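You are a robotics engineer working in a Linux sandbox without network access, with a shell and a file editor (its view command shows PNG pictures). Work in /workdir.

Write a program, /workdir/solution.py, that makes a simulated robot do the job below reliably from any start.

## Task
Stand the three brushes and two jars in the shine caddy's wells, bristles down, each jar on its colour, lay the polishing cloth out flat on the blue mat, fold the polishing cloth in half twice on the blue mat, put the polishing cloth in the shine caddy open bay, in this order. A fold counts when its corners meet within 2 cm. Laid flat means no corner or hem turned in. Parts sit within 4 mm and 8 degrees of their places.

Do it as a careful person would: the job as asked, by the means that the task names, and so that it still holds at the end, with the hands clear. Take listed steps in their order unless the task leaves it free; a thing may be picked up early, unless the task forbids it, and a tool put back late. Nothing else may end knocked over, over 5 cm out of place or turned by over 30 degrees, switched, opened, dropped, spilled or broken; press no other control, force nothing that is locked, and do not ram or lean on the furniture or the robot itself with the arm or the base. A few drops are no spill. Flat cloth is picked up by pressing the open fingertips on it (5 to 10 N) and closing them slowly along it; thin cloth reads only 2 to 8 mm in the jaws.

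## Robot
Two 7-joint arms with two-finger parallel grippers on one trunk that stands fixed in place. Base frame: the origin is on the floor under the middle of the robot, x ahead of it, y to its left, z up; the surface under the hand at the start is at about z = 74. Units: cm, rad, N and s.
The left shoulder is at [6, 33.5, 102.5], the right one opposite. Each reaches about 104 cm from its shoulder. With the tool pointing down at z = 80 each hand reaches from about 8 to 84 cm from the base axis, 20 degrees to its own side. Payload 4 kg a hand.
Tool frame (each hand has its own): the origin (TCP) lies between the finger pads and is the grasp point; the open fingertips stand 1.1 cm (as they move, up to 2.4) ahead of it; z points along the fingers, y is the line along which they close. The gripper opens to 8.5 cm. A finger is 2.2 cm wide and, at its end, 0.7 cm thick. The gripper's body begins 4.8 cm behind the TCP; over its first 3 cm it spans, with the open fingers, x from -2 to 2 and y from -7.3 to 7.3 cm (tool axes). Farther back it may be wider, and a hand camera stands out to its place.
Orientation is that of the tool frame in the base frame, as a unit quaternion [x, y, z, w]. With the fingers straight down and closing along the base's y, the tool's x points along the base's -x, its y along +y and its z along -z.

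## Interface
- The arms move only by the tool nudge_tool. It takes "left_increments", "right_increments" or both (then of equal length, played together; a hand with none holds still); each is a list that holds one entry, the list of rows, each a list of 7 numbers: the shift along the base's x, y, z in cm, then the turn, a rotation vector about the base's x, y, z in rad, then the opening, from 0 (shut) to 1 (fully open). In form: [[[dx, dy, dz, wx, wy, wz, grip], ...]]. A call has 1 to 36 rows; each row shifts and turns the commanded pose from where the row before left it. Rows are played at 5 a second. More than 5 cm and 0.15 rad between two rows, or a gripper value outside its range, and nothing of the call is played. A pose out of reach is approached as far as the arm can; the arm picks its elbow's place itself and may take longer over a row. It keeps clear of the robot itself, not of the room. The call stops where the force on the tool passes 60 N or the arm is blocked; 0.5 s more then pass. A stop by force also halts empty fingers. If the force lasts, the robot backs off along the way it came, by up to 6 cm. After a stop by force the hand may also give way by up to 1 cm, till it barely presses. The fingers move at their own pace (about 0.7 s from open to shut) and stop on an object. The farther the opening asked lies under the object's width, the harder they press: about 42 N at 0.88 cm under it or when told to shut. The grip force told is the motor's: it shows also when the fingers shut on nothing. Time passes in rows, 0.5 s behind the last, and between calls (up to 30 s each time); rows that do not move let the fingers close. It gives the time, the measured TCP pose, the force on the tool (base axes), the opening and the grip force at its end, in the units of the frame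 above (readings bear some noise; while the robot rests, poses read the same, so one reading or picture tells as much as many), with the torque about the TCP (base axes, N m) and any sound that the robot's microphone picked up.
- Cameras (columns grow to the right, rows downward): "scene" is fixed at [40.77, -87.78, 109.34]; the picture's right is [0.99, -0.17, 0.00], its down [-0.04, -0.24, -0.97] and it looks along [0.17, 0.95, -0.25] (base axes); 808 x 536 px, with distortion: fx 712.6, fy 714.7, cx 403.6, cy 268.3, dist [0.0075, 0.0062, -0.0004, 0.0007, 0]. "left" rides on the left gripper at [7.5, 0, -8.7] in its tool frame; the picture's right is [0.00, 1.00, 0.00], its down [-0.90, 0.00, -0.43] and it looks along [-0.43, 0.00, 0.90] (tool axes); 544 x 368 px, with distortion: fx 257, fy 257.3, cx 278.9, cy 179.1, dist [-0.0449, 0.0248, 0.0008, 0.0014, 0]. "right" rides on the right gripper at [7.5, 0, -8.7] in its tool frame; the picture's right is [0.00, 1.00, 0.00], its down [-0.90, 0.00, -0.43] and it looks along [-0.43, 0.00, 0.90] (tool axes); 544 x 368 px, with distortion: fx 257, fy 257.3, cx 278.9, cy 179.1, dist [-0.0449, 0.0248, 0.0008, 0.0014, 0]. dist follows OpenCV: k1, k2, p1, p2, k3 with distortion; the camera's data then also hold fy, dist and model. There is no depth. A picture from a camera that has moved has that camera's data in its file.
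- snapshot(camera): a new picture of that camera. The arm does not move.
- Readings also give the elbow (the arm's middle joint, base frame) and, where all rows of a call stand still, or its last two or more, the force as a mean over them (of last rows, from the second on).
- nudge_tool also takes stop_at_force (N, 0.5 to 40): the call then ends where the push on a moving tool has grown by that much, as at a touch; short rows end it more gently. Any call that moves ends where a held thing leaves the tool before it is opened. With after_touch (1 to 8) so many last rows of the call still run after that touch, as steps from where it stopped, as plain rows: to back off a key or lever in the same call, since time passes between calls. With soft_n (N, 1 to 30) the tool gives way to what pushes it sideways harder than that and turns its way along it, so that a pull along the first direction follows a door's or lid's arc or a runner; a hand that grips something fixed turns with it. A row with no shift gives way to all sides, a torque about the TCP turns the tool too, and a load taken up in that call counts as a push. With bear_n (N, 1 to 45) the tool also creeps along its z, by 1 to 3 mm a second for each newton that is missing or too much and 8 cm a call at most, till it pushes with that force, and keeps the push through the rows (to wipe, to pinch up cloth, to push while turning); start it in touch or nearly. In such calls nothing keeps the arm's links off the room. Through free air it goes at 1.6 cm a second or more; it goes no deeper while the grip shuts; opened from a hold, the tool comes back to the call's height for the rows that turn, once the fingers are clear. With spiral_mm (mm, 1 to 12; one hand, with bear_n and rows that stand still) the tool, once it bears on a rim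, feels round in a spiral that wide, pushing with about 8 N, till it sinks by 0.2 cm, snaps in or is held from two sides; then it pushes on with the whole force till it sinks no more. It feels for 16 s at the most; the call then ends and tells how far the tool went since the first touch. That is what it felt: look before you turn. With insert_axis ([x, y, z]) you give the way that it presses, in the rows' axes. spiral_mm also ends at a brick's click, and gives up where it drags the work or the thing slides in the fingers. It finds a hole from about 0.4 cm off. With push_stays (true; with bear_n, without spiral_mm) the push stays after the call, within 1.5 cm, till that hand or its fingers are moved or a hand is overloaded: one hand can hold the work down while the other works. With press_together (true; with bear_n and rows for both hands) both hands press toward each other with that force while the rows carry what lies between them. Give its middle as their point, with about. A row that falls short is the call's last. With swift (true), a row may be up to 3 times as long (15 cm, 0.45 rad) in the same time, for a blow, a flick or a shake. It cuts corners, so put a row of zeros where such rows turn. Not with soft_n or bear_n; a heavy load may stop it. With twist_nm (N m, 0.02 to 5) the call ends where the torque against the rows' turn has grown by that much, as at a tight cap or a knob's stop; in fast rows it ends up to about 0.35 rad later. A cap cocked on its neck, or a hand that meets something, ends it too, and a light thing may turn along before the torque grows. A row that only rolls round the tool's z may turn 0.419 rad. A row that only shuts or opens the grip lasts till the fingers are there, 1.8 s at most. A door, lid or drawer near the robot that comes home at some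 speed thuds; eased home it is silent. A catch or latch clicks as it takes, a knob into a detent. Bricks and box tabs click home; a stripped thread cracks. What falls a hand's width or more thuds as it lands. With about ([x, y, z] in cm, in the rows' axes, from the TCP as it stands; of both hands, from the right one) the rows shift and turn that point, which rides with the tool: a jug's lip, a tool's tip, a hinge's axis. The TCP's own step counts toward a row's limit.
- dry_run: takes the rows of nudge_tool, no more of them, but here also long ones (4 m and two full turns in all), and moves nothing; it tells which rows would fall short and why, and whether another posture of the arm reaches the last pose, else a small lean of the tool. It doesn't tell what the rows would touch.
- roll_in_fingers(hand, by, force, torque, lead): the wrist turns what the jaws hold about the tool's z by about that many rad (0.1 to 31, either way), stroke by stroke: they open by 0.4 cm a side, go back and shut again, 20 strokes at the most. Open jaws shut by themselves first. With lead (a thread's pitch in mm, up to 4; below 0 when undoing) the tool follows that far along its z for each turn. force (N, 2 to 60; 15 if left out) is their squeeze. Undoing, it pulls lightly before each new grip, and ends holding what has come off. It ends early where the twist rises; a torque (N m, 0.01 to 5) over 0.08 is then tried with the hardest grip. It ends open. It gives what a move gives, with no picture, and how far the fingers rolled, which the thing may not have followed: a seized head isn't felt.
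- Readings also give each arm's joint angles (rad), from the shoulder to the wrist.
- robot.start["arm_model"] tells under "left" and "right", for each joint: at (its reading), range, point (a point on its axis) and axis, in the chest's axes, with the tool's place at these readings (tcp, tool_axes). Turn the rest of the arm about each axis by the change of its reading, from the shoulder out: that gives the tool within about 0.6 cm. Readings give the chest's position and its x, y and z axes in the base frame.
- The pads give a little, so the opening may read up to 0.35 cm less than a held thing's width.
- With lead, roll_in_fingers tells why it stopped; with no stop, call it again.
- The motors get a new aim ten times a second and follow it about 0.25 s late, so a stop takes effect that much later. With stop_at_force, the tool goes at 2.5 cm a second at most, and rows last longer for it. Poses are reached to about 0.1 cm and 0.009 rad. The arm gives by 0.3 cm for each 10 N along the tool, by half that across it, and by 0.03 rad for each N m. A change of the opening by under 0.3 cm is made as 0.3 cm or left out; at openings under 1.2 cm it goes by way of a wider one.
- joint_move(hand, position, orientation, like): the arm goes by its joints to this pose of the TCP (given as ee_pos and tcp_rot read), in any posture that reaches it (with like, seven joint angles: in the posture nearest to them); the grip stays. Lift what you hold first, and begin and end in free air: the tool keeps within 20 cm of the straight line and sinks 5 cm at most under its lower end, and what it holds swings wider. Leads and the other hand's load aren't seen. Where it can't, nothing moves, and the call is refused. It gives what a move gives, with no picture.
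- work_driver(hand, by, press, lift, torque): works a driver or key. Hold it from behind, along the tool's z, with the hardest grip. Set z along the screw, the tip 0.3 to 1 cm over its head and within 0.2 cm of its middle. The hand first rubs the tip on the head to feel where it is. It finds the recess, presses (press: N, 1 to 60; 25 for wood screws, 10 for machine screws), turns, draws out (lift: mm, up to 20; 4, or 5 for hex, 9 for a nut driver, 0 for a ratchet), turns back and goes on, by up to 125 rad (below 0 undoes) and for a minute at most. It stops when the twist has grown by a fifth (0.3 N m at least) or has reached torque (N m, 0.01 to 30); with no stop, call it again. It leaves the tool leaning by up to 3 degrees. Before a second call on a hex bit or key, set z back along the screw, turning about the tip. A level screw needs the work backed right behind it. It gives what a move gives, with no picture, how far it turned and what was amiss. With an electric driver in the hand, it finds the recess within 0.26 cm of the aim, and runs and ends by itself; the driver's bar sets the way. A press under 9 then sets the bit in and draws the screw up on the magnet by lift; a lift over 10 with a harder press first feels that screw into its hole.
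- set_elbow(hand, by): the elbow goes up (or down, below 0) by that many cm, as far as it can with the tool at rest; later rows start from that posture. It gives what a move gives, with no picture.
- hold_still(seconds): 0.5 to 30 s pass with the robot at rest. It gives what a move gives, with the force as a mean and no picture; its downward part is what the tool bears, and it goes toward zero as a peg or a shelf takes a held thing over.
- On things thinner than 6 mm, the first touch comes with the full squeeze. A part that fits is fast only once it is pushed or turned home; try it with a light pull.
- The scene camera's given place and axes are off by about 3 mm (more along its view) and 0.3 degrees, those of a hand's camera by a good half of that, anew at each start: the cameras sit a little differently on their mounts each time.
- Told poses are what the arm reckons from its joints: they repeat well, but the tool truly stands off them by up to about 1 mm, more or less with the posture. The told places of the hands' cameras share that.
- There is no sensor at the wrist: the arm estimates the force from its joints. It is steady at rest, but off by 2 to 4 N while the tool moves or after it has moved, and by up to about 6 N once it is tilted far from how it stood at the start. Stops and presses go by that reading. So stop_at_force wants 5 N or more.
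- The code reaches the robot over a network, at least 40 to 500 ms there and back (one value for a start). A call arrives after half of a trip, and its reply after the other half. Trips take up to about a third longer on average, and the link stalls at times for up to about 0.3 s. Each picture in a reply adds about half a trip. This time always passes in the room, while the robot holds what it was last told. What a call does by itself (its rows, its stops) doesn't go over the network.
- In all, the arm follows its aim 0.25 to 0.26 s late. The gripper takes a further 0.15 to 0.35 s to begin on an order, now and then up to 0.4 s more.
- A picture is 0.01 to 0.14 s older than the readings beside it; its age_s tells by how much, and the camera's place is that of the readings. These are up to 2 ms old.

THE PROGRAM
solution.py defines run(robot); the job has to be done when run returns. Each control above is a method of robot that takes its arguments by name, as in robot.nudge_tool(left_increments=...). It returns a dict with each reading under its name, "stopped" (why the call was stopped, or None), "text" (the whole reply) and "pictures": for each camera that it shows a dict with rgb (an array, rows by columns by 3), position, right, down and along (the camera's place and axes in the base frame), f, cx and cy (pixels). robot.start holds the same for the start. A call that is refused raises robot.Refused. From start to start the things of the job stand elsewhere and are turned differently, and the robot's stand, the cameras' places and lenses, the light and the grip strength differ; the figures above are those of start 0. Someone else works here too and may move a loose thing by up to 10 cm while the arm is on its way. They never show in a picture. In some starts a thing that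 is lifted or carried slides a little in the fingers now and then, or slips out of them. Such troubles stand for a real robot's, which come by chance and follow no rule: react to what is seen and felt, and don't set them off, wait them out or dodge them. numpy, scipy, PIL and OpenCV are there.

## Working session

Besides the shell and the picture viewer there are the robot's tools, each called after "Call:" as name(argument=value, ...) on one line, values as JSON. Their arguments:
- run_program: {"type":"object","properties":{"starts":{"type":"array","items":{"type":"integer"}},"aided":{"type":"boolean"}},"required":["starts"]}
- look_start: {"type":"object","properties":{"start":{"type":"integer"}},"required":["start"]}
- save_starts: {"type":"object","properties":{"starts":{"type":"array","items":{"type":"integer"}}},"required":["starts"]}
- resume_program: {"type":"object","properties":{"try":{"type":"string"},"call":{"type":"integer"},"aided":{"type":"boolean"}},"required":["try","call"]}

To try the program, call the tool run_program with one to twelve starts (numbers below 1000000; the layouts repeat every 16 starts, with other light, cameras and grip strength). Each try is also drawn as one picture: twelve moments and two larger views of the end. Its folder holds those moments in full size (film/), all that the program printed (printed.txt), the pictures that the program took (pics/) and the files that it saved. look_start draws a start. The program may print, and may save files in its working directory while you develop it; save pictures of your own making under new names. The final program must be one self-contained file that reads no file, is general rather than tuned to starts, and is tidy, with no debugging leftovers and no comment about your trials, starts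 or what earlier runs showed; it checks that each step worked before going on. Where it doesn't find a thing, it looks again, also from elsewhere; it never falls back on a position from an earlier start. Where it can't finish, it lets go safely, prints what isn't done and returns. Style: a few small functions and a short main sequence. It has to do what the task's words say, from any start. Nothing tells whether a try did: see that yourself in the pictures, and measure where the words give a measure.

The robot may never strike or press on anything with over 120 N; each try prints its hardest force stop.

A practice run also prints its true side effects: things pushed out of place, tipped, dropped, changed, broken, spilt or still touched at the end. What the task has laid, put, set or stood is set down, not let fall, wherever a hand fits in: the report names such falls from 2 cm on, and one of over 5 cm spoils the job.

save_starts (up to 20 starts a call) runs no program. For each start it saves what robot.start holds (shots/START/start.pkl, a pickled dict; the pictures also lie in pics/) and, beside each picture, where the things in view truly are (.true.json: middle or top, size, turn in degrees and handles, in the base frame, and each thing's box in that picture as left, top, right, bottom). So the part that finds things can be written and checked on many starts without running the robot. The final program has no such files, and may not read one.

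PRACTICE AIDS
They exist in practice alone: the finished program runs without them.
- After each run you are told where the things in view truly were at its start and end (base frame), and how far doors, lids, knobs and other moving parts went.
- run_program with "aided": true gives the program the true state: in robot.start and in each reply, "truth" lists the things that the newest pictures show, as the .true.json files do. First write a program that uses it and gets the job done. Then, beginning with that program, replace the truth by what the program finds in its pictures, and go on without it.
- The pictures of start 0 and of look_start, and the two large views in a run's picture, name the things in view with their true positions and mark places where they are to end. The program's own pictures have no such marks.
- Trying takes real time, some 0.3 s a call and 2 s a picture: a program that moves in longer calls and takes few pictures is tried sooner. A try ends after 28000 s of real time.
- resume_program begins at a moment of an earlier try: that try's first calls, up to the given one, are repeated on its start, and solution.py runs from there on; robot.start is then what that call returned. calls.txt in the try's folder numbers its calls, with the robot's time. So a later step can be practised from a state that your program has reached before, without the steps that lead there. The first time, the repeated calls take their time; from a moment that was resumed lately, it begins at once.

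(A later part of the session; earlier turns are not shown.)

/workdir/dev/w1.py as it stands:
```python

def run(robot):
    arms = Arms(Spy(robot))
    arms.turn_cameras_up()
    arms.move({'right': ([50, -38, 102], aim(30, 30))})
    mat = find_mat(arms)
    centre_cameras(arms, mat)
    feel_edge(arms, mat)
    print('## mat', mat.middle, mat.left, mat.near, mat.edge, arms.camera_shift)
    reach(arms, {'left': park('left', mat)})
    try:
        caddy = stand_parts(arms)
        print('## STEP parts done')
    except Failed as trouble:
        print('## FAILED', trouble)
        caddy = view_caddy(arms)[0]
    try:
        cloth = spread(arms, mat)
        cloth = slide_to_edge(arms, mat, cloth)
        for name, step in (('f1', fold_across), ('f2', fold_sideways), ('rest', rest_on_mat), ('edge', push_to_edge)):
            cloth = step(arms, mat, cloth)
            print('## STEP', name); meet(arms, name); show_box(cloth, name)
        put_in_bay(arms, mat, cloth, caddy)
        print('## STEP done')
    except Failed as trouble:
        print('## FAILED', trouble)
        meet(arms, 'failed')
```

```bash
cd /workdir; ls; wc -l src/*.py dev/dbg.py dev/w1.py; cat src/motion.py
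```

```text
crop.py
dev
lg.sh
mk.sh
mont.py
pics
pl.sh
r.sh
runs
shots
show.py
sl.sh
solution.py
src
start0
v
  490 src/cloth.py
  254 src/fold.py
  184 src/motion.py
  259 src/parts.py
  147 src/shapes.py
   74 src/vision.py
   55 dev/dbg.py
   27 dev/w1.py
 1490 total
from collections import namedtuple

import cv2
import numpy as np
from scipy.optimize import least_squares
from scipy.spatial.transform import Rotation

HANDS = ("left", "right")
OTHER = {"left": "right", "right": "left"}
SIDE = {"left": 1, "right": -1}
TABLE = 74.0
MAT = TABLE + 0.1
OPEN = 8.5
WRIST_TO_TCP = 30.95
WRIST_REACH = 71.5
CAMERA_ON_TOP = Rotation.from_quat([1, 0, 0, 0])
UP = np.array([0.0, 0.0, 1.0])
CAMERA = np.array([7.5, 0.0, -8.7])


class Failed(Exception):
    """A step did not work out."""


# ---------------------------------------------------------------- geometry

def unit(v):
    return np.asarray(v, float) / (np.linalg.norm(v) + 1e-9)


def heading(degrees):
    return np.array([np.cos(np.radians(degrees)), np.sin(np.radians(degrees))])


def bearing(v):
    return np.degrees(np.arctan2(v[1], v[0]))


def wrap(degrees, period=360):
    return (degrees + period / 2) % period - period / 2


def at(xy, z):
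    return np.array([xy[0], xy[1], z], float)


def aim(yaw=0, lean=0, roll=0):
    """Tool pointing down, camera on the far side, leaning forward along the yaw (degrees)."""
    return Rotation.from_euler("ZXY", [yaw, roll, -lean], degrees=True) * CAMERA_ON_TOP


def angles(turn):
    yaw, roll, pitch = (turn * CAMERA_ON_TOP.inv()).as_euler("ZXY", degrees=True)
    return np.array([yaw, -pitch, roll])


def shoulder(hand):
    return np.array([6.0, 33.5 * SIDE[hand], 102.5])


def reaches(hand, point, turn):
    wrist = point - WRIST_TO_TCP * turn.apply(UP)
    return np.linalg.norm(wrist - shoulder(hand)) < WRIST_REACH


def least_lean(hand, points, yaw, least=0):
    """The smallest lean with which the hand reaches all the points, or None."""
    for lean in range(least, 56):
        if all(reaches(hand, p, aim(yaw, lean)) for p in points):
            return lean
    return None


def tip_ahead(gap):
    """How far the fingertips stand ahead of the TCP at this opening."""
    return 2.4 - 1.3 * (gap / OPEN) ** 2


def tips_at(point, turn):
    """The pose that puts the shut fingertips at the point."""
    return point - tip_ahead(0) * turn.apply(UP), turn


# ---------------------------------------------------------------- arms

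class Arms:
    """Moves both hands along straight legs and keeps track of their commanded poses."""

    def __init__(self, robot):
        self.robot = robot
        self.reading = robot.start
        self.place, self.turn, self.gap = {}, {}, {}
        self.camera_shift = {hand: np.zeros(2) for hand in HANDS}
        for hand in HANDS:
            self.sync(hand)
            self.gap[hand] = OPEN

    def sync(self, hand):
        self.place[hand] = self.tcp(hand)
        self.turn[hand] = Rotation.from_quat(self.reading[hand + "_tcp_rot"])

    def tcp(self, hand):
        return np.array(self.reading[hand + "_ee_pos"], float)

    def width(self, hand):
        return self.reading[hand + "_finger_gap"]

    def force(self, hand):
        return np.array(self.reading[hand + "_ft_force"], float)

    def look(self, camera):
        picture = dict(self.robot.snapshot(camera=camera)["pictures"][camera])
        picture["position"] = picture["position"] + self.camera_shift.get(camera, np.zeros(2)) @ [picture["right"], picture["down"]]
        return picture

    def play(self, rows, **options):
        """Plays rows for one or both hands; True if all of them were played in full."""
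        for first in range(0, len(next(iter(rows.values()))), 36):
            part = {hand: np.array(own[first:first + 36], float) for hand, own in rows.items()}
            self.reading = self.robot.nudge_tool(
                **{hand + "_increments": [own.tolist()] for hand, own in part.items()}, **options)
            cut = bool(self.reading["stopped"]) or "out of reach" in self.reading["text"]
            for hand, own in part.items():
                self.place[hand] = self.place[hand] + own[:, :3].sum(0)
                for row in own:
                    self.turn[hand] = Rotation.from_rotvec(row[3:6]) * self.turn[hand]
                self.gap[hand] = own[-1, 6] * OPEN
                if cut or np.linalg.norm(self.place[hand] - self.tcp(hand)) > 0.8:
                    self.sync(hand)
            if cut:
                return False
        return True

    def move(self, *legs, step=4.0, ease=False, rest=0, **options):
        """Each leg maps hands to (place, turn, gap), where None or a missing item means no change."""
        hands = [hand for hand in HANDS if any(hand in leg for leg in legs)]
        now = {hand: (self.place[hand], self.turn[hand], self.gap[hand]) for hand in hands}
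        rows = {hand: [] for hand in hands}
        for leg in legs:
            goal = {hand: [old if new is None else new for old, new in
                           zip(now[hand], [*leg.get(hand, ()), None, None, None])] for hand in hands}
            changes = {hand: self.change(now[hand], goal[hand]) for hand in hands}
            count = max(max(1, np.linalg.norm(c[:3]) / step, np.linalg.norm(c[3:]) / 0.143) for c in changes.values())
            share = np.linspace(0, 1, int(np.ceil(count * (1.6 if ease else 1))) + 1)
            if ease:
                share = (1 - np.cos(np.pi * share)) / 2
            for hand in hands:
                rows[hand] += [[*part * changes[hand], goal[hand][2] / OPEN] for part in np.diff(share)]
            now = goal
        for hand in hands:
            rows[hand] += [[0] * 6 + [now[hand][2] / OPEN]] * rest
        return self.play(rows, **options)

    @staticmethod
    def change(start, goal):
        """The shift and the turn that lead from one pose to another."""
        return np.r_[np.subtract(goal[0], start[0]), (goal[1] * start[1].inv()).as_rotvec()]

    def raise_elbows(self, hands=HANDS):
        for hand in hands:
            self.reading = self.robot.set_elbow(hand=hand, by=30)

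    def fell_short(self):
        return not self.reading["stopped"] or "blocked" in self.reading["text"]

    def twisted(self, hand):
        joints = self.reading[hand + "_joint angles"]
        return abs(joints[0]) > 2.2 or abs(joints[4]) > 1.6 or abs(joints[6]) > 2.4

    def untwist(self, hand, place, turn):
        """Brings an arm whose wrist has flipped over back to its usual posture, at a pose in free air."""
        print("## untwist", hand, self.reading[hand + "_joint angles"])
        try:
            self.reading = self.robot.joint_move(hand=hand, position=list(place), orientation=turn.as_quat().tolist(),
                                                 like=[0, 0.5, 0, 1.7, 0, 0.6, 0])
        except self.robot.Refused:
            print("## refused")
        self.sync(hand)

    def turn_cameras_up(self):
        """Half a turn of each wrist, the way its joint allows, so that leaning lifts the camera."""
        self.play({hand: [[0, 0, 0, 0, 0, np.sign(self.reading[hand + "_joint angles"][6]) * SIDE[hand] * np.pi / 8, 1]] * 8
                   for hand in HANDS})
```

```bash
cd /workdir; cat src/cloth.py
```

```text
# ---------------------------------------------------------------- seeing the cloth

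CLOTH_LONG, CLOTH_SHORT = 33.0, 25.7
ROUNDS = 6
RING = np.array([heading(a) for a in range(0, 360, 4)])


class Mat:
    """The blue mat: the middle of its free part, the y of its left edge, and the x of its and the table's near edges."""

    def __init__(self, middle, left, near, edge):
        self.middle, self.left, self.near, self.edge = np.array(middle, float), left, near, edge

    def above(self, ahead, aside, height):
        return at(self.middle + [ahead, aside], MAT + height)


class Cloth:
    """The cloth as one picture from above shows it."""

    def __init__(self, picture, mat, z=MAT + 0.15):
        self.plan = Plan(picture, z, mat.middle - [29, 42], (mat.middle[0] + 26, mat.left + 2))
        self.mask = green(self.plan.rgb)
        found = self.plan.outlines(self.mask, 8)
        if not found:
            raise Failed("the cloth is not in sight")
        self.outline, self.rims = found[0], np.vstack(found)

    def around(self, tips, radius):
        """Which points of a ring around each tip lie on the cloth."""
        return self.plan.lookup(self.mask, np.asarray(tips)[..., None, :] + radius * RING)

    def inward(self, tip):
        return unit(RING[self.around(tip, 3.0)].sum(0))

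    def tip_along(self, way, near=None):
        """The farthest point along a direction, of the whole outline or of its part near a spot."""
        part = self.outline if near is None else self.rims[np.linalg.norm(self.rims - near, axis=1) < 4]
        if not len(part):
            raise Failed("the cloth's corner is not where it was")
        return part[np.argmax(part @ way)]

    def corner(self, ahead, aside):
        return self.tip_along(np.array([ahead, aside], float))

    def creases(self):
        """A map of how much the shading changes near each spot of the cloth."""
        shade = np.log(cv2.GaussianBlur(self.plan.rgb[..., 1].astype(np.float32) + 10, (0, 0), 1.5))
        inner = cv2.erode(self.mask.astype(np.uint8), disc(5)).astype(np.float32)
        change = np.hypot(*np.gradient(shade, self.plan.cell)) * inner
        return cv2.GaussianBlur(change, (0, 0), 12) / (cv2.GaussianBlur(inner, (0, 0), 12) + 1e-3)

    def bluntness(self, tips):
        """How far the outline at each tip is from that of a square corner."""
        return sum(np.abs(self.around(tips, radius).mean(-1) - 0.26) for radius in (1.5, 3, 4.5))

    def distance(self, spots):
        return np.linalg.norm(np.asarray(spots)[:, None] - self.outline, axis=2).min(1)

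    def across(self, ends):
        """The direction from the line between two tips into the cloth."""
        way = heading(bearing(ends["left"] - ends["right"]) + 90)
        return way * np.sign(way @ (self.outline.mean(0) - ends["left"]))

    def doubt(self, ends, length):
        """How unlike a bare hem of that length the outline between two tips is: a true one seldom scores over 3."""
        tips = np.array([ends["left"], ends["right"]])
        spots = np.linspace(*tips, 14)
        blunt = self.bluntness(tips).sum()
        creased = self.plan.lookup(self.creases(), spots[1:-1] + 1.5 * self.across(ends)).mean()
        return 0.5 * abs(np.linalg.norm(tips[0] - tips[1]) - length) + 0.5 * self.distance(spots).max() + 3 * blunt + 8 * creased

    def frame(self):
        """Where straight lines along the four sides meet: far left, near left, near right and far right."""
        box = cv2.boxPoints(cv2.minAreaRect(self.outline.astype(np.float32)))
        box = sorted(box, key=lambda corner: bearing(corner - box.mean(0)) % 360)
        lines = []
        for start, end in zip(np.roll(box, 1, 0), box):
            along, aside = ((self.outline - (start + end) / 2) @ axes_of([0, 0, 0, bearing(end - start)]).T).T
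            side = self.outline[(np.abs(along) < 0.38 * np.linalg.norm(end - start)) & (np.abs(aside) < 3.5)]
            dx, dy, x, y = cv2.fitLine((side if len(side) > 9 else np.array([start, end])).astype(np.float32), cv2.DIST_L1, 0, 0.01, 0.01)[:, 0]
            lines.append(np.cross([x, y, 1], [x + dx, y + dy, 1]))
        meetings = np.cross(lines, np.roll(lines, -1, 0))
        return meetings[:, :2] / meetings[:, 2:]


def park(hand, mat):
    """Beside the mat, looking across it."""
    return [50, mat.middle[1] + 30 * SIDE[hand], 102], aim(-30 * SIDE[hand], 30), OPEN


def survey(arms, hand, spot, height=36):
    """A picture from above the spot with the fingers out of the way."""
    yaw = np.clip(bearing(spot - shoulder(hand)[:2]), -20, 20)
    reach(arms, {hand: (at(spot - 0.36 * height * heading(yaw), MAT + height), aim(yaw, 30), OPEN)})
    return arms.look(hand)


def table_edge(picture, near, y):
    """The x of the strongest step in colour in front of the mat."""
    plan = Plan(picture, TABLE, (near - 9, y - 15), (near - 1, y + 15))
    shade = np.log(cv2.GaussianBlur(plan.rgb, (0, 0), 1) + 10.0)
    return plan.xy[0, np.linalg.norm(np.median(shade[:, 4:] - shade[:, :-4], 0), axis=1).argmax() + 2, 0]


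def find_mat(arms):
    for spot in ([70, 8], [66, 16], [66, -2]):
        picture = survey(arms, "left", np.array(spot, float))
        plan = Plan(picture, MAT, (42, -35), (100, 50), 0.2)
        for outline in plan.outlines(blue(plan.rgb), 300):
            size = np.ptp(outline, axis=0)
            print("mat", outline.min(0), outline.max(0))
            if 33 < size[0] < 41 and 26 < size[1] < 41:
                side = outline[np.abs(outline[:, 1] - outline[:, 1].max()) < 3]
                right = max(outline[np.abs(outline[:, 0] - x) < 1][:, 1].min() for x in side[:, 0].min() + np.array([3, 8]))
                near, (far, left) = side[:, 0].min(), side.max(0)
                return Mat([(near + far) / 2, (left + right) / 2], left, near, table_edge(picture, near, spot[1]))
    raise Failed("the blue mat was not found")


def centre_cameras(arms, mat):
    """Corrects each hand camera's sideways place so that it sees the jaws on either side of the TCP."""
    reach(arms, {hand: (mat.above(-11, 9 * SIDE[hand], 14), aim(0, 25), 3) for hand in HANDS}, rest=1)
    across = np.arange(0.7, 2.3, 0.01)
    for hand in HANDS:
        picture, edges = arms.look(hand), []
        for side in (1, -1):
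            grid = [[x, side * y, tip_ahead(3) - 0.1] for x in np.arange(-0.7, 0.8, 0.1) for y in across]
            shade = np.log(sample(picture, (arms.tcp(hand) + arms.turn[hand].apply(grid)).reshape(15, -1, 3)).max(2) + 12.0).mean(0)
            edges.append(side * across[5 + np.argmax(shade[:-10] - shade[10:])])
        print("## jaws", edges)
        arms.camera_shift[hand][0] -= np.mean(edges)


def feel_edge(arms, mat):
    """Touches the table's edge and corrects the left camera's place so that it sees the edge there."""
    spot = np.array([mat.edge - 2.6, mat.middle[1] + 8])
    reach(arms, {"left": (at(spot, MAT + 12), aim(), 0.1)}, {"left": (at(spot, TABLE + 1.2),)}, step=3)
    arms.move({"left": (arms.place["left"] + [3, 0, 0],)}, step=0.2, stop_at_force=5)
    print("## felt", arms.tcp("left")[0] + 1.1, "seen", mat.edge, arms.force("left"))
    if arms.reading["stopped"]:
        error = mat.edge - arms.tcp("left")[0] - 1.1
        arms.camera_shift["left"][1] += error
        mat.edge, mat.middle[0] = mat.edge - error, mat.middle[0] - error
    reach(arms, {"left": (at(spot, TABLE + 1.2),)}, {"left": (at(spot, MAT + 14),)}, step=3)


def untwist_arms(arms, mat):
    if any(arms.twisted(hand) for hand in HANDS):
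        arms.move({hand: (at(arms.place[hand][:2] + [0, 12 * SIDE[hand]], 102),) for hand in HANDS})
        for hand in filter(arms.twisted, HANDS):
            arms.untwist(hand, *park(hand, mat)[:2])


def look_at_cloth(arms, mat, spot=None):
    """The cloth as seen from above a spot, or else from above the middle of the mat."""
    untwist_arms(arms, mat)
    reach(arms, {"right": park("right", mat)})
    return Cloth(survey(arms, "left", mat.middle if spot is None else spot), mat)


# ---------------------------------------------------------------- handling the cloth

def reach(arms, *legs, **options):
    """A move that is finished with raised elbows if the arms fall short, and that must not lose the cloth."""
    if not arms.move(*legs, **options) and arms.fell_short():
        arms.raise_elbows()
        if not arms.move(legs[-1], **options) and arms.fell_short():
            raise Failed("the hands cannot get there")
    if any(arms.gap[hand] == 0 and not holds_cloth(arms, hand) for hand in HANDS):
        raise Failed("the cloth slipped out of the fingers")


def holds_cloth(arms, hand, least=0.05):
    return arms.gap[hand] == 0 and arms.width(hand) > least


def fingertips(arms, hand):
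    return arms.tcp(hand) + tip_ahead(0) * arms.turn[hand].apply(UP)


def tcp_over(spot, turn, gap):
    """TCP at which the lowest part of the fingertips meets the mat at the spot."""
    across, along = turn.apply([1, 0, 0]), turn.apply(UP)
    place = at(spot, MAT) - tip_ahead(gap) * along + 1.1 * np.clip(across[2] / 0.4, -1, 1) * across
    place[2] = MAT - tip_ahead(gap) * along[2] + 1.1 * abs(across[2])
    return place


def touch(arms, hand, spot, turn, gap, height=1.2):
    """Lowers the open fingertips on to the spot from this height."""
    place = tcp_over(spot, turn, gap)
    reach(arms, {hand: (place + height * UP, turn, gap)})
    reach(arms, {hand: (place - 0.8 * UP,)}, step=0.3, stop_at_force=5)
    print("   touch", round(arms.tcp(hand)[2] - place[2], 2))


def pinch(arms, hand, spot, turn, gap=3.2, press=0.2, height=1.2, least=0.05):
    """Presses the open fingertips on the cloth and closes them along it; True if they hold enough of it."""
    touch(arms, hand, spot, turn, gap, height)
    arms.move({hand: (arms.place[hand] - press * UP,)}, {hand: (None, None, 0)}, rest=1)
    arms.move({hand: (arms.place[hand] + (0.5 + press) * UP,)})
    print("## w", hand[0], arms.width(hand))
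    if not holds_cloth(arms, hand, least):
        arms.move({hand: (None, None, gap)}, {hand: (arms.place[hand] + 2 * UP,)})
    return holds_cloth(arms, hand)


def let_go(arms, hands, gap=4.5):
    """Opens the fingers and draws them back, up and outwards."""
    arms.move({hand: (None, None, gap) for hand in hands}, rest=1)
    back = {hand: arms.place[hand] - 4 * arms.turn[hand].apply(UP) + UP for hand in hands}
    reach(arms, {hand: (back[hand],) for hand in hands}, {hand: (back[hand] + [-3, 5 * SIDE[hand], 10],) for hand in hands})


def pinch_turn(hand, spot, inward):
    """A turn of the tool that reaches the spot and closes about across the inward direction."""
    options = []
    for yaw in SIDE[hand] * np.arange(-95, 60, 5):
        lean = least_lean(hand, [at(spot + 4 * unit(spot - shoulder(hand)[:2]), MAT + 8)], yaw, 18)
        if lean is not None:
            options.append((lean + 0.7 * abs(wrap(yaw - bearing(inward), 180)) + 0.1 * abs(yaw + 20 * SIDE[hand]), yaw, lean))
    if not options:
        raise Failed("the cloth lies out of reach")
    return aim(*min(options)[1:])


def take(arms, hand, mat, tip, inward, turn, grips):
    """Looks at a tip of the cloth from close by and tries the grips, each an offset from it and an opening."""
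    for least, (offset, gap) in zip((0.145, 0.145, 0.05), grips):
        reach(arms, {hand: (tcp_over(tip + offset, turn, gap) + 3 * UP - 7 * turn.apply(UP), turn, gap)})
        tip = Cloth(arms.look(hand), mat).tip_along(-inward, tip)
        print("   tip", tip.round(1), inward.round(2), angles(turn).round())
        if pinch(arms, hand, tip + offset, turn, gap, 0.15, 3.5, least):
            return
    raise Failed("the cloth could not be pinched")


def take_tip(arms, hand, mat, cloth, tip):
    """Pinches a tip of the cloth from its two sides."""
    inward = cloth.inward(tip)
    arms.raise_elbows([hand])
    take(arms, hand, mat, tip, inward, pinch_turn(hand, tip, inward), [(1.3 * inward, 3.2), (1.7 * inward, 3.6), (2.2 * inward, 4.2)])


def take_hem_end(arms, hand, mat, cloth, ends):
    """Pinches across a hem at one of its ends, so that the cloth leaves the fingers flat."""
    along, across = unit(ends[OTHER[hand]] - ends[hand]), cloth.across(ends)
    turn, inset = (aim(bearing(along), 25), 0.9) if along[0] > -0.7 else (aim(bearing(-along), 40), 2.0)
    grips = [(inset * along + 0.3 * across, 3.0), ((inset + 0.3) * along + 0.9 * across, 3.4), ((inset + 0.7) * along + 2 * across, 4.0)]
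    take(arms, hand, mat, ends[hand], unit(along + across), turn, grips)


def pair(centre, span, left, right, line=90):
    """Both hands with the given turns, their fingertips this far apart along a line through the centre."""
    half = at(span / 2 * heading(line), 0)
    return {"left": tips_at(centre + half, left), "right": tips_at(centre - half, right)}


def abreast(centre, span, lean, toe_in=25):
    """The hands side by side, leaning away from the robot."""
    return pair(centre, span, aim(-toe_in, lean), aim(toe_in, lean))


def facing(centre, span, tilt, lean=25, line=90):
    """The hands side by side with their pads in one plane, which is tilted away from the robot."""
    return pair(centre, span, aim(line - 180, lean, tilt), aim(line, lean, -tilt), line)


def in_line(centre, span, tilt):
    """The left hand beyond the right one, which is tilted to the left to make room for it."""
    return pair(centre, span, aim(0, 42), aim(0, 25, tilt), 0)


def held_span(arms):
    return np.linalg.norm(fingertips(arms, "left") - fingertips(arms, "right"))


def stretch(arms, pose, full, slack=33):
    """Lifts the cloth to a pose, given as a function of the span, and draws it out; the span that is just slack."""
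    span = np.clip(held_span(arms), 12, min(full, slack))
    reach(arms, {hand: (arms.place[hand] + 6 * UP,) for hand in HANDS}, pose(span), step=3)
    if span < full - 0.3:
        reach(arms, pose(full), step=0.4, stop_at_force=5)
    return held_span(arms) - (1.0 if arms.reading["stopped"] else 0)


def pat(arms, paths, floor=MAT):
    """Each hand presses its shut fingertips straight down on its spots, one after the other."""
    turns = {hand: aim(0, least_lean(hand, [at(spot, MAT + 8) for spot in spots], 0, 5) or 50) for hand, spots in paths.items()}

    def over(index, height):
        return {hand: (tcp_over(spots[index], turns[hand], 0) + (floor - MAT + height) * UP, turns[hand], 0.1)
                for hand, spots in paths.items()}

    reach(arms, over(0, 8))
    count = len(next(iter(paths.values())))
    reach(arms, *[over(index, height) for index in range(count) for height in (2.2, -0.1, -0.1, 2.2)], over(-1, 8), step=0.9)


def set_down(arms, mat):
    """Lays whatever the hands still hold on the mat and opens them."""
    holders = [hand for hand in HANDS if holds_cloth(arms, hand)][:1]
    others = [hand for hand in HANDS if hand not in holders]
    arms.move({hand: (None, None, 4.5) for hand in others}, rest=1)
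    arms.move({hand: (at(arms.place[hand][:2] + [-3, 6 * SIDE[hand]], max(arms.place[hand][2], MAT + 20)),) for hand in others})
    for hand in holders:
        if arms.place[hand][2] > MAT + 9:
            arms.move({hand: (mat.above(-19, 0, 36), aim(-30 * SIDE[hand], 35))}, {hand: (mat.above(4, 0, 12),)}, {hand: (mat.above(4, 0, 4),)}, step=2)
        arms.move({hand: (None, None, 4.5)}, rest=1)
        arms.move({hand: (at(arms.place[hand], MAT + 20),)})


# ---------------------------------------------------------------- laying the cloth out

def lay_sideways(arms, mat, span):
    """Lets the cloth hang from the long edge held and draws it over the mat from left to right."""
    ahead, left = span / 2 - 14.5, mat.left - mat.middle[1]
    reach(arms, in_line(mat.above(ahead, left - 3, 29), span, 40), step=3)
    reach(arms, in_line(mat.above(ahead, left, 27), span, 40), ease=True, rest=3)
    mark(arms, f"hanging {span:.1f}")
    reach(arms, in_line(mat.above(ahead, left, 23.5), span, 40), in_line(mat.above(ahead, left - 4, 22), span, 35),
          in_line(mat.above(ahead, -7.5, 3.5), span, 25), in_line(mat.above(ahead, -10.5, 1.2), span, 20), step=1.5)
    let_go(arms, HANDS, 2.6)


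def lay_towards(arms, mat, span):
    """Lets the cloth hang from the short edge held and draws it over the mat, towards the robot."""
    reach(arms, facing(mat.above(18.5, 0, 35), span, 52), ease=True, rest=3, step=3)
    mark(arms, f"hanging {span:.1f}")
    reach(arms, facing(mat.above(18.5, 0, 31), span, 51), facing(mat.above(14.5, 0, 29.5), span, 46),
          facing(mat.above(0, 0, 15.5), span, 28), facing(mat.above(-12, 0, 3.5), span, 10),
          facing(mat.above(-15.6, 0, 1.0), span, 10), step=1.5)
    let_go(arms, HANDS, 3)


def take_neatest_corner(arms, mat, cloth, tried):
    """Pinches the tip that looks most like a lone corner and has not been tried; the hand that holds it."""
    tips = cloth.outline[::3]
    flaws = (cloth.bluntness(tips) + cloth.plan.lookup(cloth.creases(), tips)
             + 0.1 * (tips[:, 0] - mat.middle[0] - 14).clip(0) + 9 * (tips[:, 0] < mat.edge + 1))
    tip = next((tip for tip in tips[np.argsort(flaws)] if apart(tip, tried, 4)), tips[0])
    tried.append(tip)
    hand = "left" if tip[1] > mat.middle[1] - 4 else "right"
    reach(arms, {OTHER[hand]: park(OTHER[hand], mat)})
    take_tip(arms, hand, mat, cloth, tip)
    return hand


def trail(arms, hand, mat):
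    """Lets the cloth hang from one hand and draws it over the mat, so that its lowest corner trails; the way drawn."""
    side = SIDE[hand]
    reach(arms, {hand: (at(arms.place[hand], max(arms.place[hand][2], MAT + 17)),), OTHER[hand]: park(OTHER[hand], mat)})
    reach(arms, {hand: (mat.above(-13, -8 * side, 45), aim(-45 * side, 45))}, ease=True, rest=4)
    reach(arms, {hand: (mat.above(-8, -5 * side, 38),)}, {hand: (mat.above(16, 9 * side, 16), aim(-40 * side, 42))}, step=2)
    return unit([29, 17 * side])


def take_diagonal(arms, mat, holder):
    """From one tip in a hand to two opposite corners, one in each hand; the span between them."""
    for _ in range(4):
        way, taker = trail(arms, holder, mat), OTHER[holder]
        yaw = -45 * SIDE[taker]
        reach(arms, {taker: (mat.above(-7, 0, 24) - at(8 * heading(yaw), 0), aim(yaw, 28), OPEN)})
        cloth = Cloth(arms.look(taker), mat)
        tip = cloth.tip_along(-way)
        length = np.linalg.norm(fingertips(arms, holder) - at(tip, MAT))
        mark(arms, f"trailed {length:.1f}")
        take_tip(arms, taker, mat, cloth, tip)
        span = stretch(arms, lambda span: abreast(mat.above(2, 0, 25), span, 40), 43)
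        mark(arms, f"diagonal {span:.1f}")
        if span > 34.8:
            break
        arms.move({holder: (None, None, 4.0)}, rest=1)
        holder = taker
    else:
        raise Failed("the cloth does not open")
    return span


def take_short_edge(arms, mat, span):
    """Lays the cloth down from its diagonal and moves one hand to the corner that is nearer to the other hand."""
    reach(arms, abreast(mat.above(15, 0, 22), span - 1, 42), ease=True, rest=2)
    reach(arms, abreast(mat.above(11, 0, 17), span - 1, 42), abreast(mat.above(-3, 0, 7), span - 2, 42),
          abreast(mat.above(-13, 0, 3), min(span - 2, 33), 45), step=2)
    mark(arms, "laid diagonal")
    tip = max((Cloth(arms.look(hand), mat).corner(1, 0) for hand in HANDS), key=lambda tip: tip[0])
    free = "right" if tip[1] > mat.middle[1] else "left"
    let_go(arms, [free])
    cloth = Cloth(survey(arms, free, mat.middle + [0, 3 * SIDE[free]], 26), mat)
    take_tip(arms, free, mat, cloth, cloth.tip_along(heading(0), tip))
    mark(arms, "took corner")


def open_up(arms, mat, cloth, tried):
    """Works the hands to the ends of a short edge and draws the cloth over the mat, away from the robot."""
    take_short_edge(arms, mat, take_diagonal(arms, mat, take_neatest_corner(arms, mat, cloth, tried)))
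    span = stretch(arms, lambda span: abreast(mat.above(-6, 0, 36), span, 40), 33, 18)
    mark(arms, f"edge {span:.1f}")
    reach(arms, abreast(mat.above(-19, 0, 35), span, 20), ease=True, rest=4)
    reach(arms, abreast(mat.above(-19, 0, 31.5), span, 20), abreast(mat.above(-15, 0, 30), span, 20),
          abreast(mat.above(-2, 0, 18), span, 35, 15), abreast(mat.above(11, 0, 5.5), span, 35, 0),
          abreast(mat.above(14.5, 0, 1.8), span, 38, 0), step=1.5)
    let_go(arms, HANDS)


def lay_by_near_hem(arms, mat, cloth, ends):
    for hand in HANDS:
        take_hem_end(arms, hand, mat, cloth, ends)
    mark(arms, f"took near {held_span(arms):.1f}")
    lay_towards(arms, mat, stretch(arms, lambda span: facing(mat.above(-5, 0, 36), span, 20), CLOTH_SHORT - 4.7))


def lay_by_side_hem(arms, mat, cloth, ends):
    reach(arms, {"left": park("left", mat)})
    take_hem_end(arms, "right", mat, cloth, ends)
    reach(arms, {"right": tips_at(fingertips(arms, "right") + [0, 0, 3.5], aim(0, 25, 40))})
    take_hem_end(arms, "left", mat, cloth, ends)
    mark(arms, f"took side {held_span(arms):.1f}")
    lay_sideways(arms, mat, stretch(arms, lambda span: in_line(mat.above(0, 6, 28), span, 40), CLOTH_LONG - 4.2))


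def sides_of(frame):
    return np.linalg.norm(frame - np.roll(frame, -1, 0), axis=1)


def lies_flat(cloth, mat, slack=1.0):
    """Whether the outline is that of the whole cloth, with straight sides and all corners, lengthwise on the mat."""
    frame = cloth.frame()
    sides = sides_of(frame)
    dents = cloth.distance(np.vstack(np.linspace(frame, np.roll(frame, -1, 0), 12)[2:-2]))
    beyond = np.abs(frame - mat.middle) - [18.5, mat.left - mat.middle[1]]
    if slack == 1: print("## flat?", frame.mean(0).round(1), sides.round(1), cloth.distance(frame).round(1), dents.max().round(1), beyond.max().round(1), round(area(cloth.outline)))
    return (np.all(sides > np.array([CLOTH_LONG, CLOTH_SHORT] * 2) - slack * np.array([1.4, 0.9] * 2)) and beyond.max() < 1.0
            and cloth.distance(frame).max() < 1.2 * slack and dents.max() < 0.8 * slack
            and area(cloth.outline) > (1 - 0.06 * slack) * CLOTH_LONG * CLOTH_SHORT)


def press_corners(arms, cloth):
    frame = cloth.frame()
    paths = [[corner + depth * unit(np.sign(frame.mean(0) - corner)) for depth in (3.6, 2.2, 0.8)] for corner in frame]
    pat(arms, {"left": paths[0], "right": paths[3]})
    pat(arms, {"left": paths[1], "right": paths[2]})


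def best_hem(cloth, mat, stale):
    """The name and the ends of the barest hem within reach, leaving out the stale ones."""
    ends = {"near": {"left": cloth.corner(-1, 1), "right": cloth.corner(-1, -1)},
            "left": {"left": cloth.corner(1, 1), "right": cloth.corner(-1, 1)},
            "right": {"left": cloth.corner(1, -1), "right": cloth.corner(-1, -1)}}
    doubts = {name: cloth.doubt(tips, CLOTH_SHORT - 0.4 if name == "near" else CLOTH_LONG - 0.5) for name, tips in ends.items()}
    print("## doubts", *np.round(list(doubts.values()), 1), stale)
    bare = [name for name, tips in ends.items() if name not in stale and doubts[name] < 4.2
            and mat.edge + 1 < min(tips["left"][0], tips["right"][0]) and tips["right"][0] < mat.middle[0] - 5
            and abs(wrap(bearing(tips["left"] - tips["right"]) - 90 * (name == "near"))) < 35]
    name = min(bare, key=doubts.get, default=None)
    return name, ends.get(name)


def spread(arms, mat):
    """Lifts and lays out the cloth until it lies flat with its long sides pointing away from the robot."""
    tried, stale, hem, before = [], [], None, 0
    for _ in range(ROUNDS):
        try:
            cloth = look_at_cloth(arms, mat)
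            mark(arms, "look")
            if lies_flat(cloth, mat, 2.2):
                print("## STEP pat"); lies_flat(cloth, mat)
                press_corners(arms, cloth)
                cloth = look_at_cloth(arms, mat)
                mark(arms, "look")
            if lies_flat(cloth, mat):
                print("## STEP flat")
                return cloth
            share = area(cloth.outline) / (CLOTH_LONG * CLOTH_SHORT)
            stale = [] if not hem or share > before + 0.05 else [hem] + stale * (share < 0.88)
            (hem, ends), before = best_hem(cloth, mat, stale), share
            print(f"## STEP {hem}")
            arms.raise_elbows()
            if hem:
                (lay_by_near_hem if hem == "near" else lay_by_side_hem)(arms, mat, cloth, ends)
            else:
                open_up(arms, mat, cloth, tried)
        except Failed as trouble:
            print("## trouble", trouble)
            set_down(arms, mat)
    cloth = look_at_cloth(arms, mat); mark(arms, "look"); lies_flat(cloth, mat)
    raise Failed("the cloth could not be laid flat")
```

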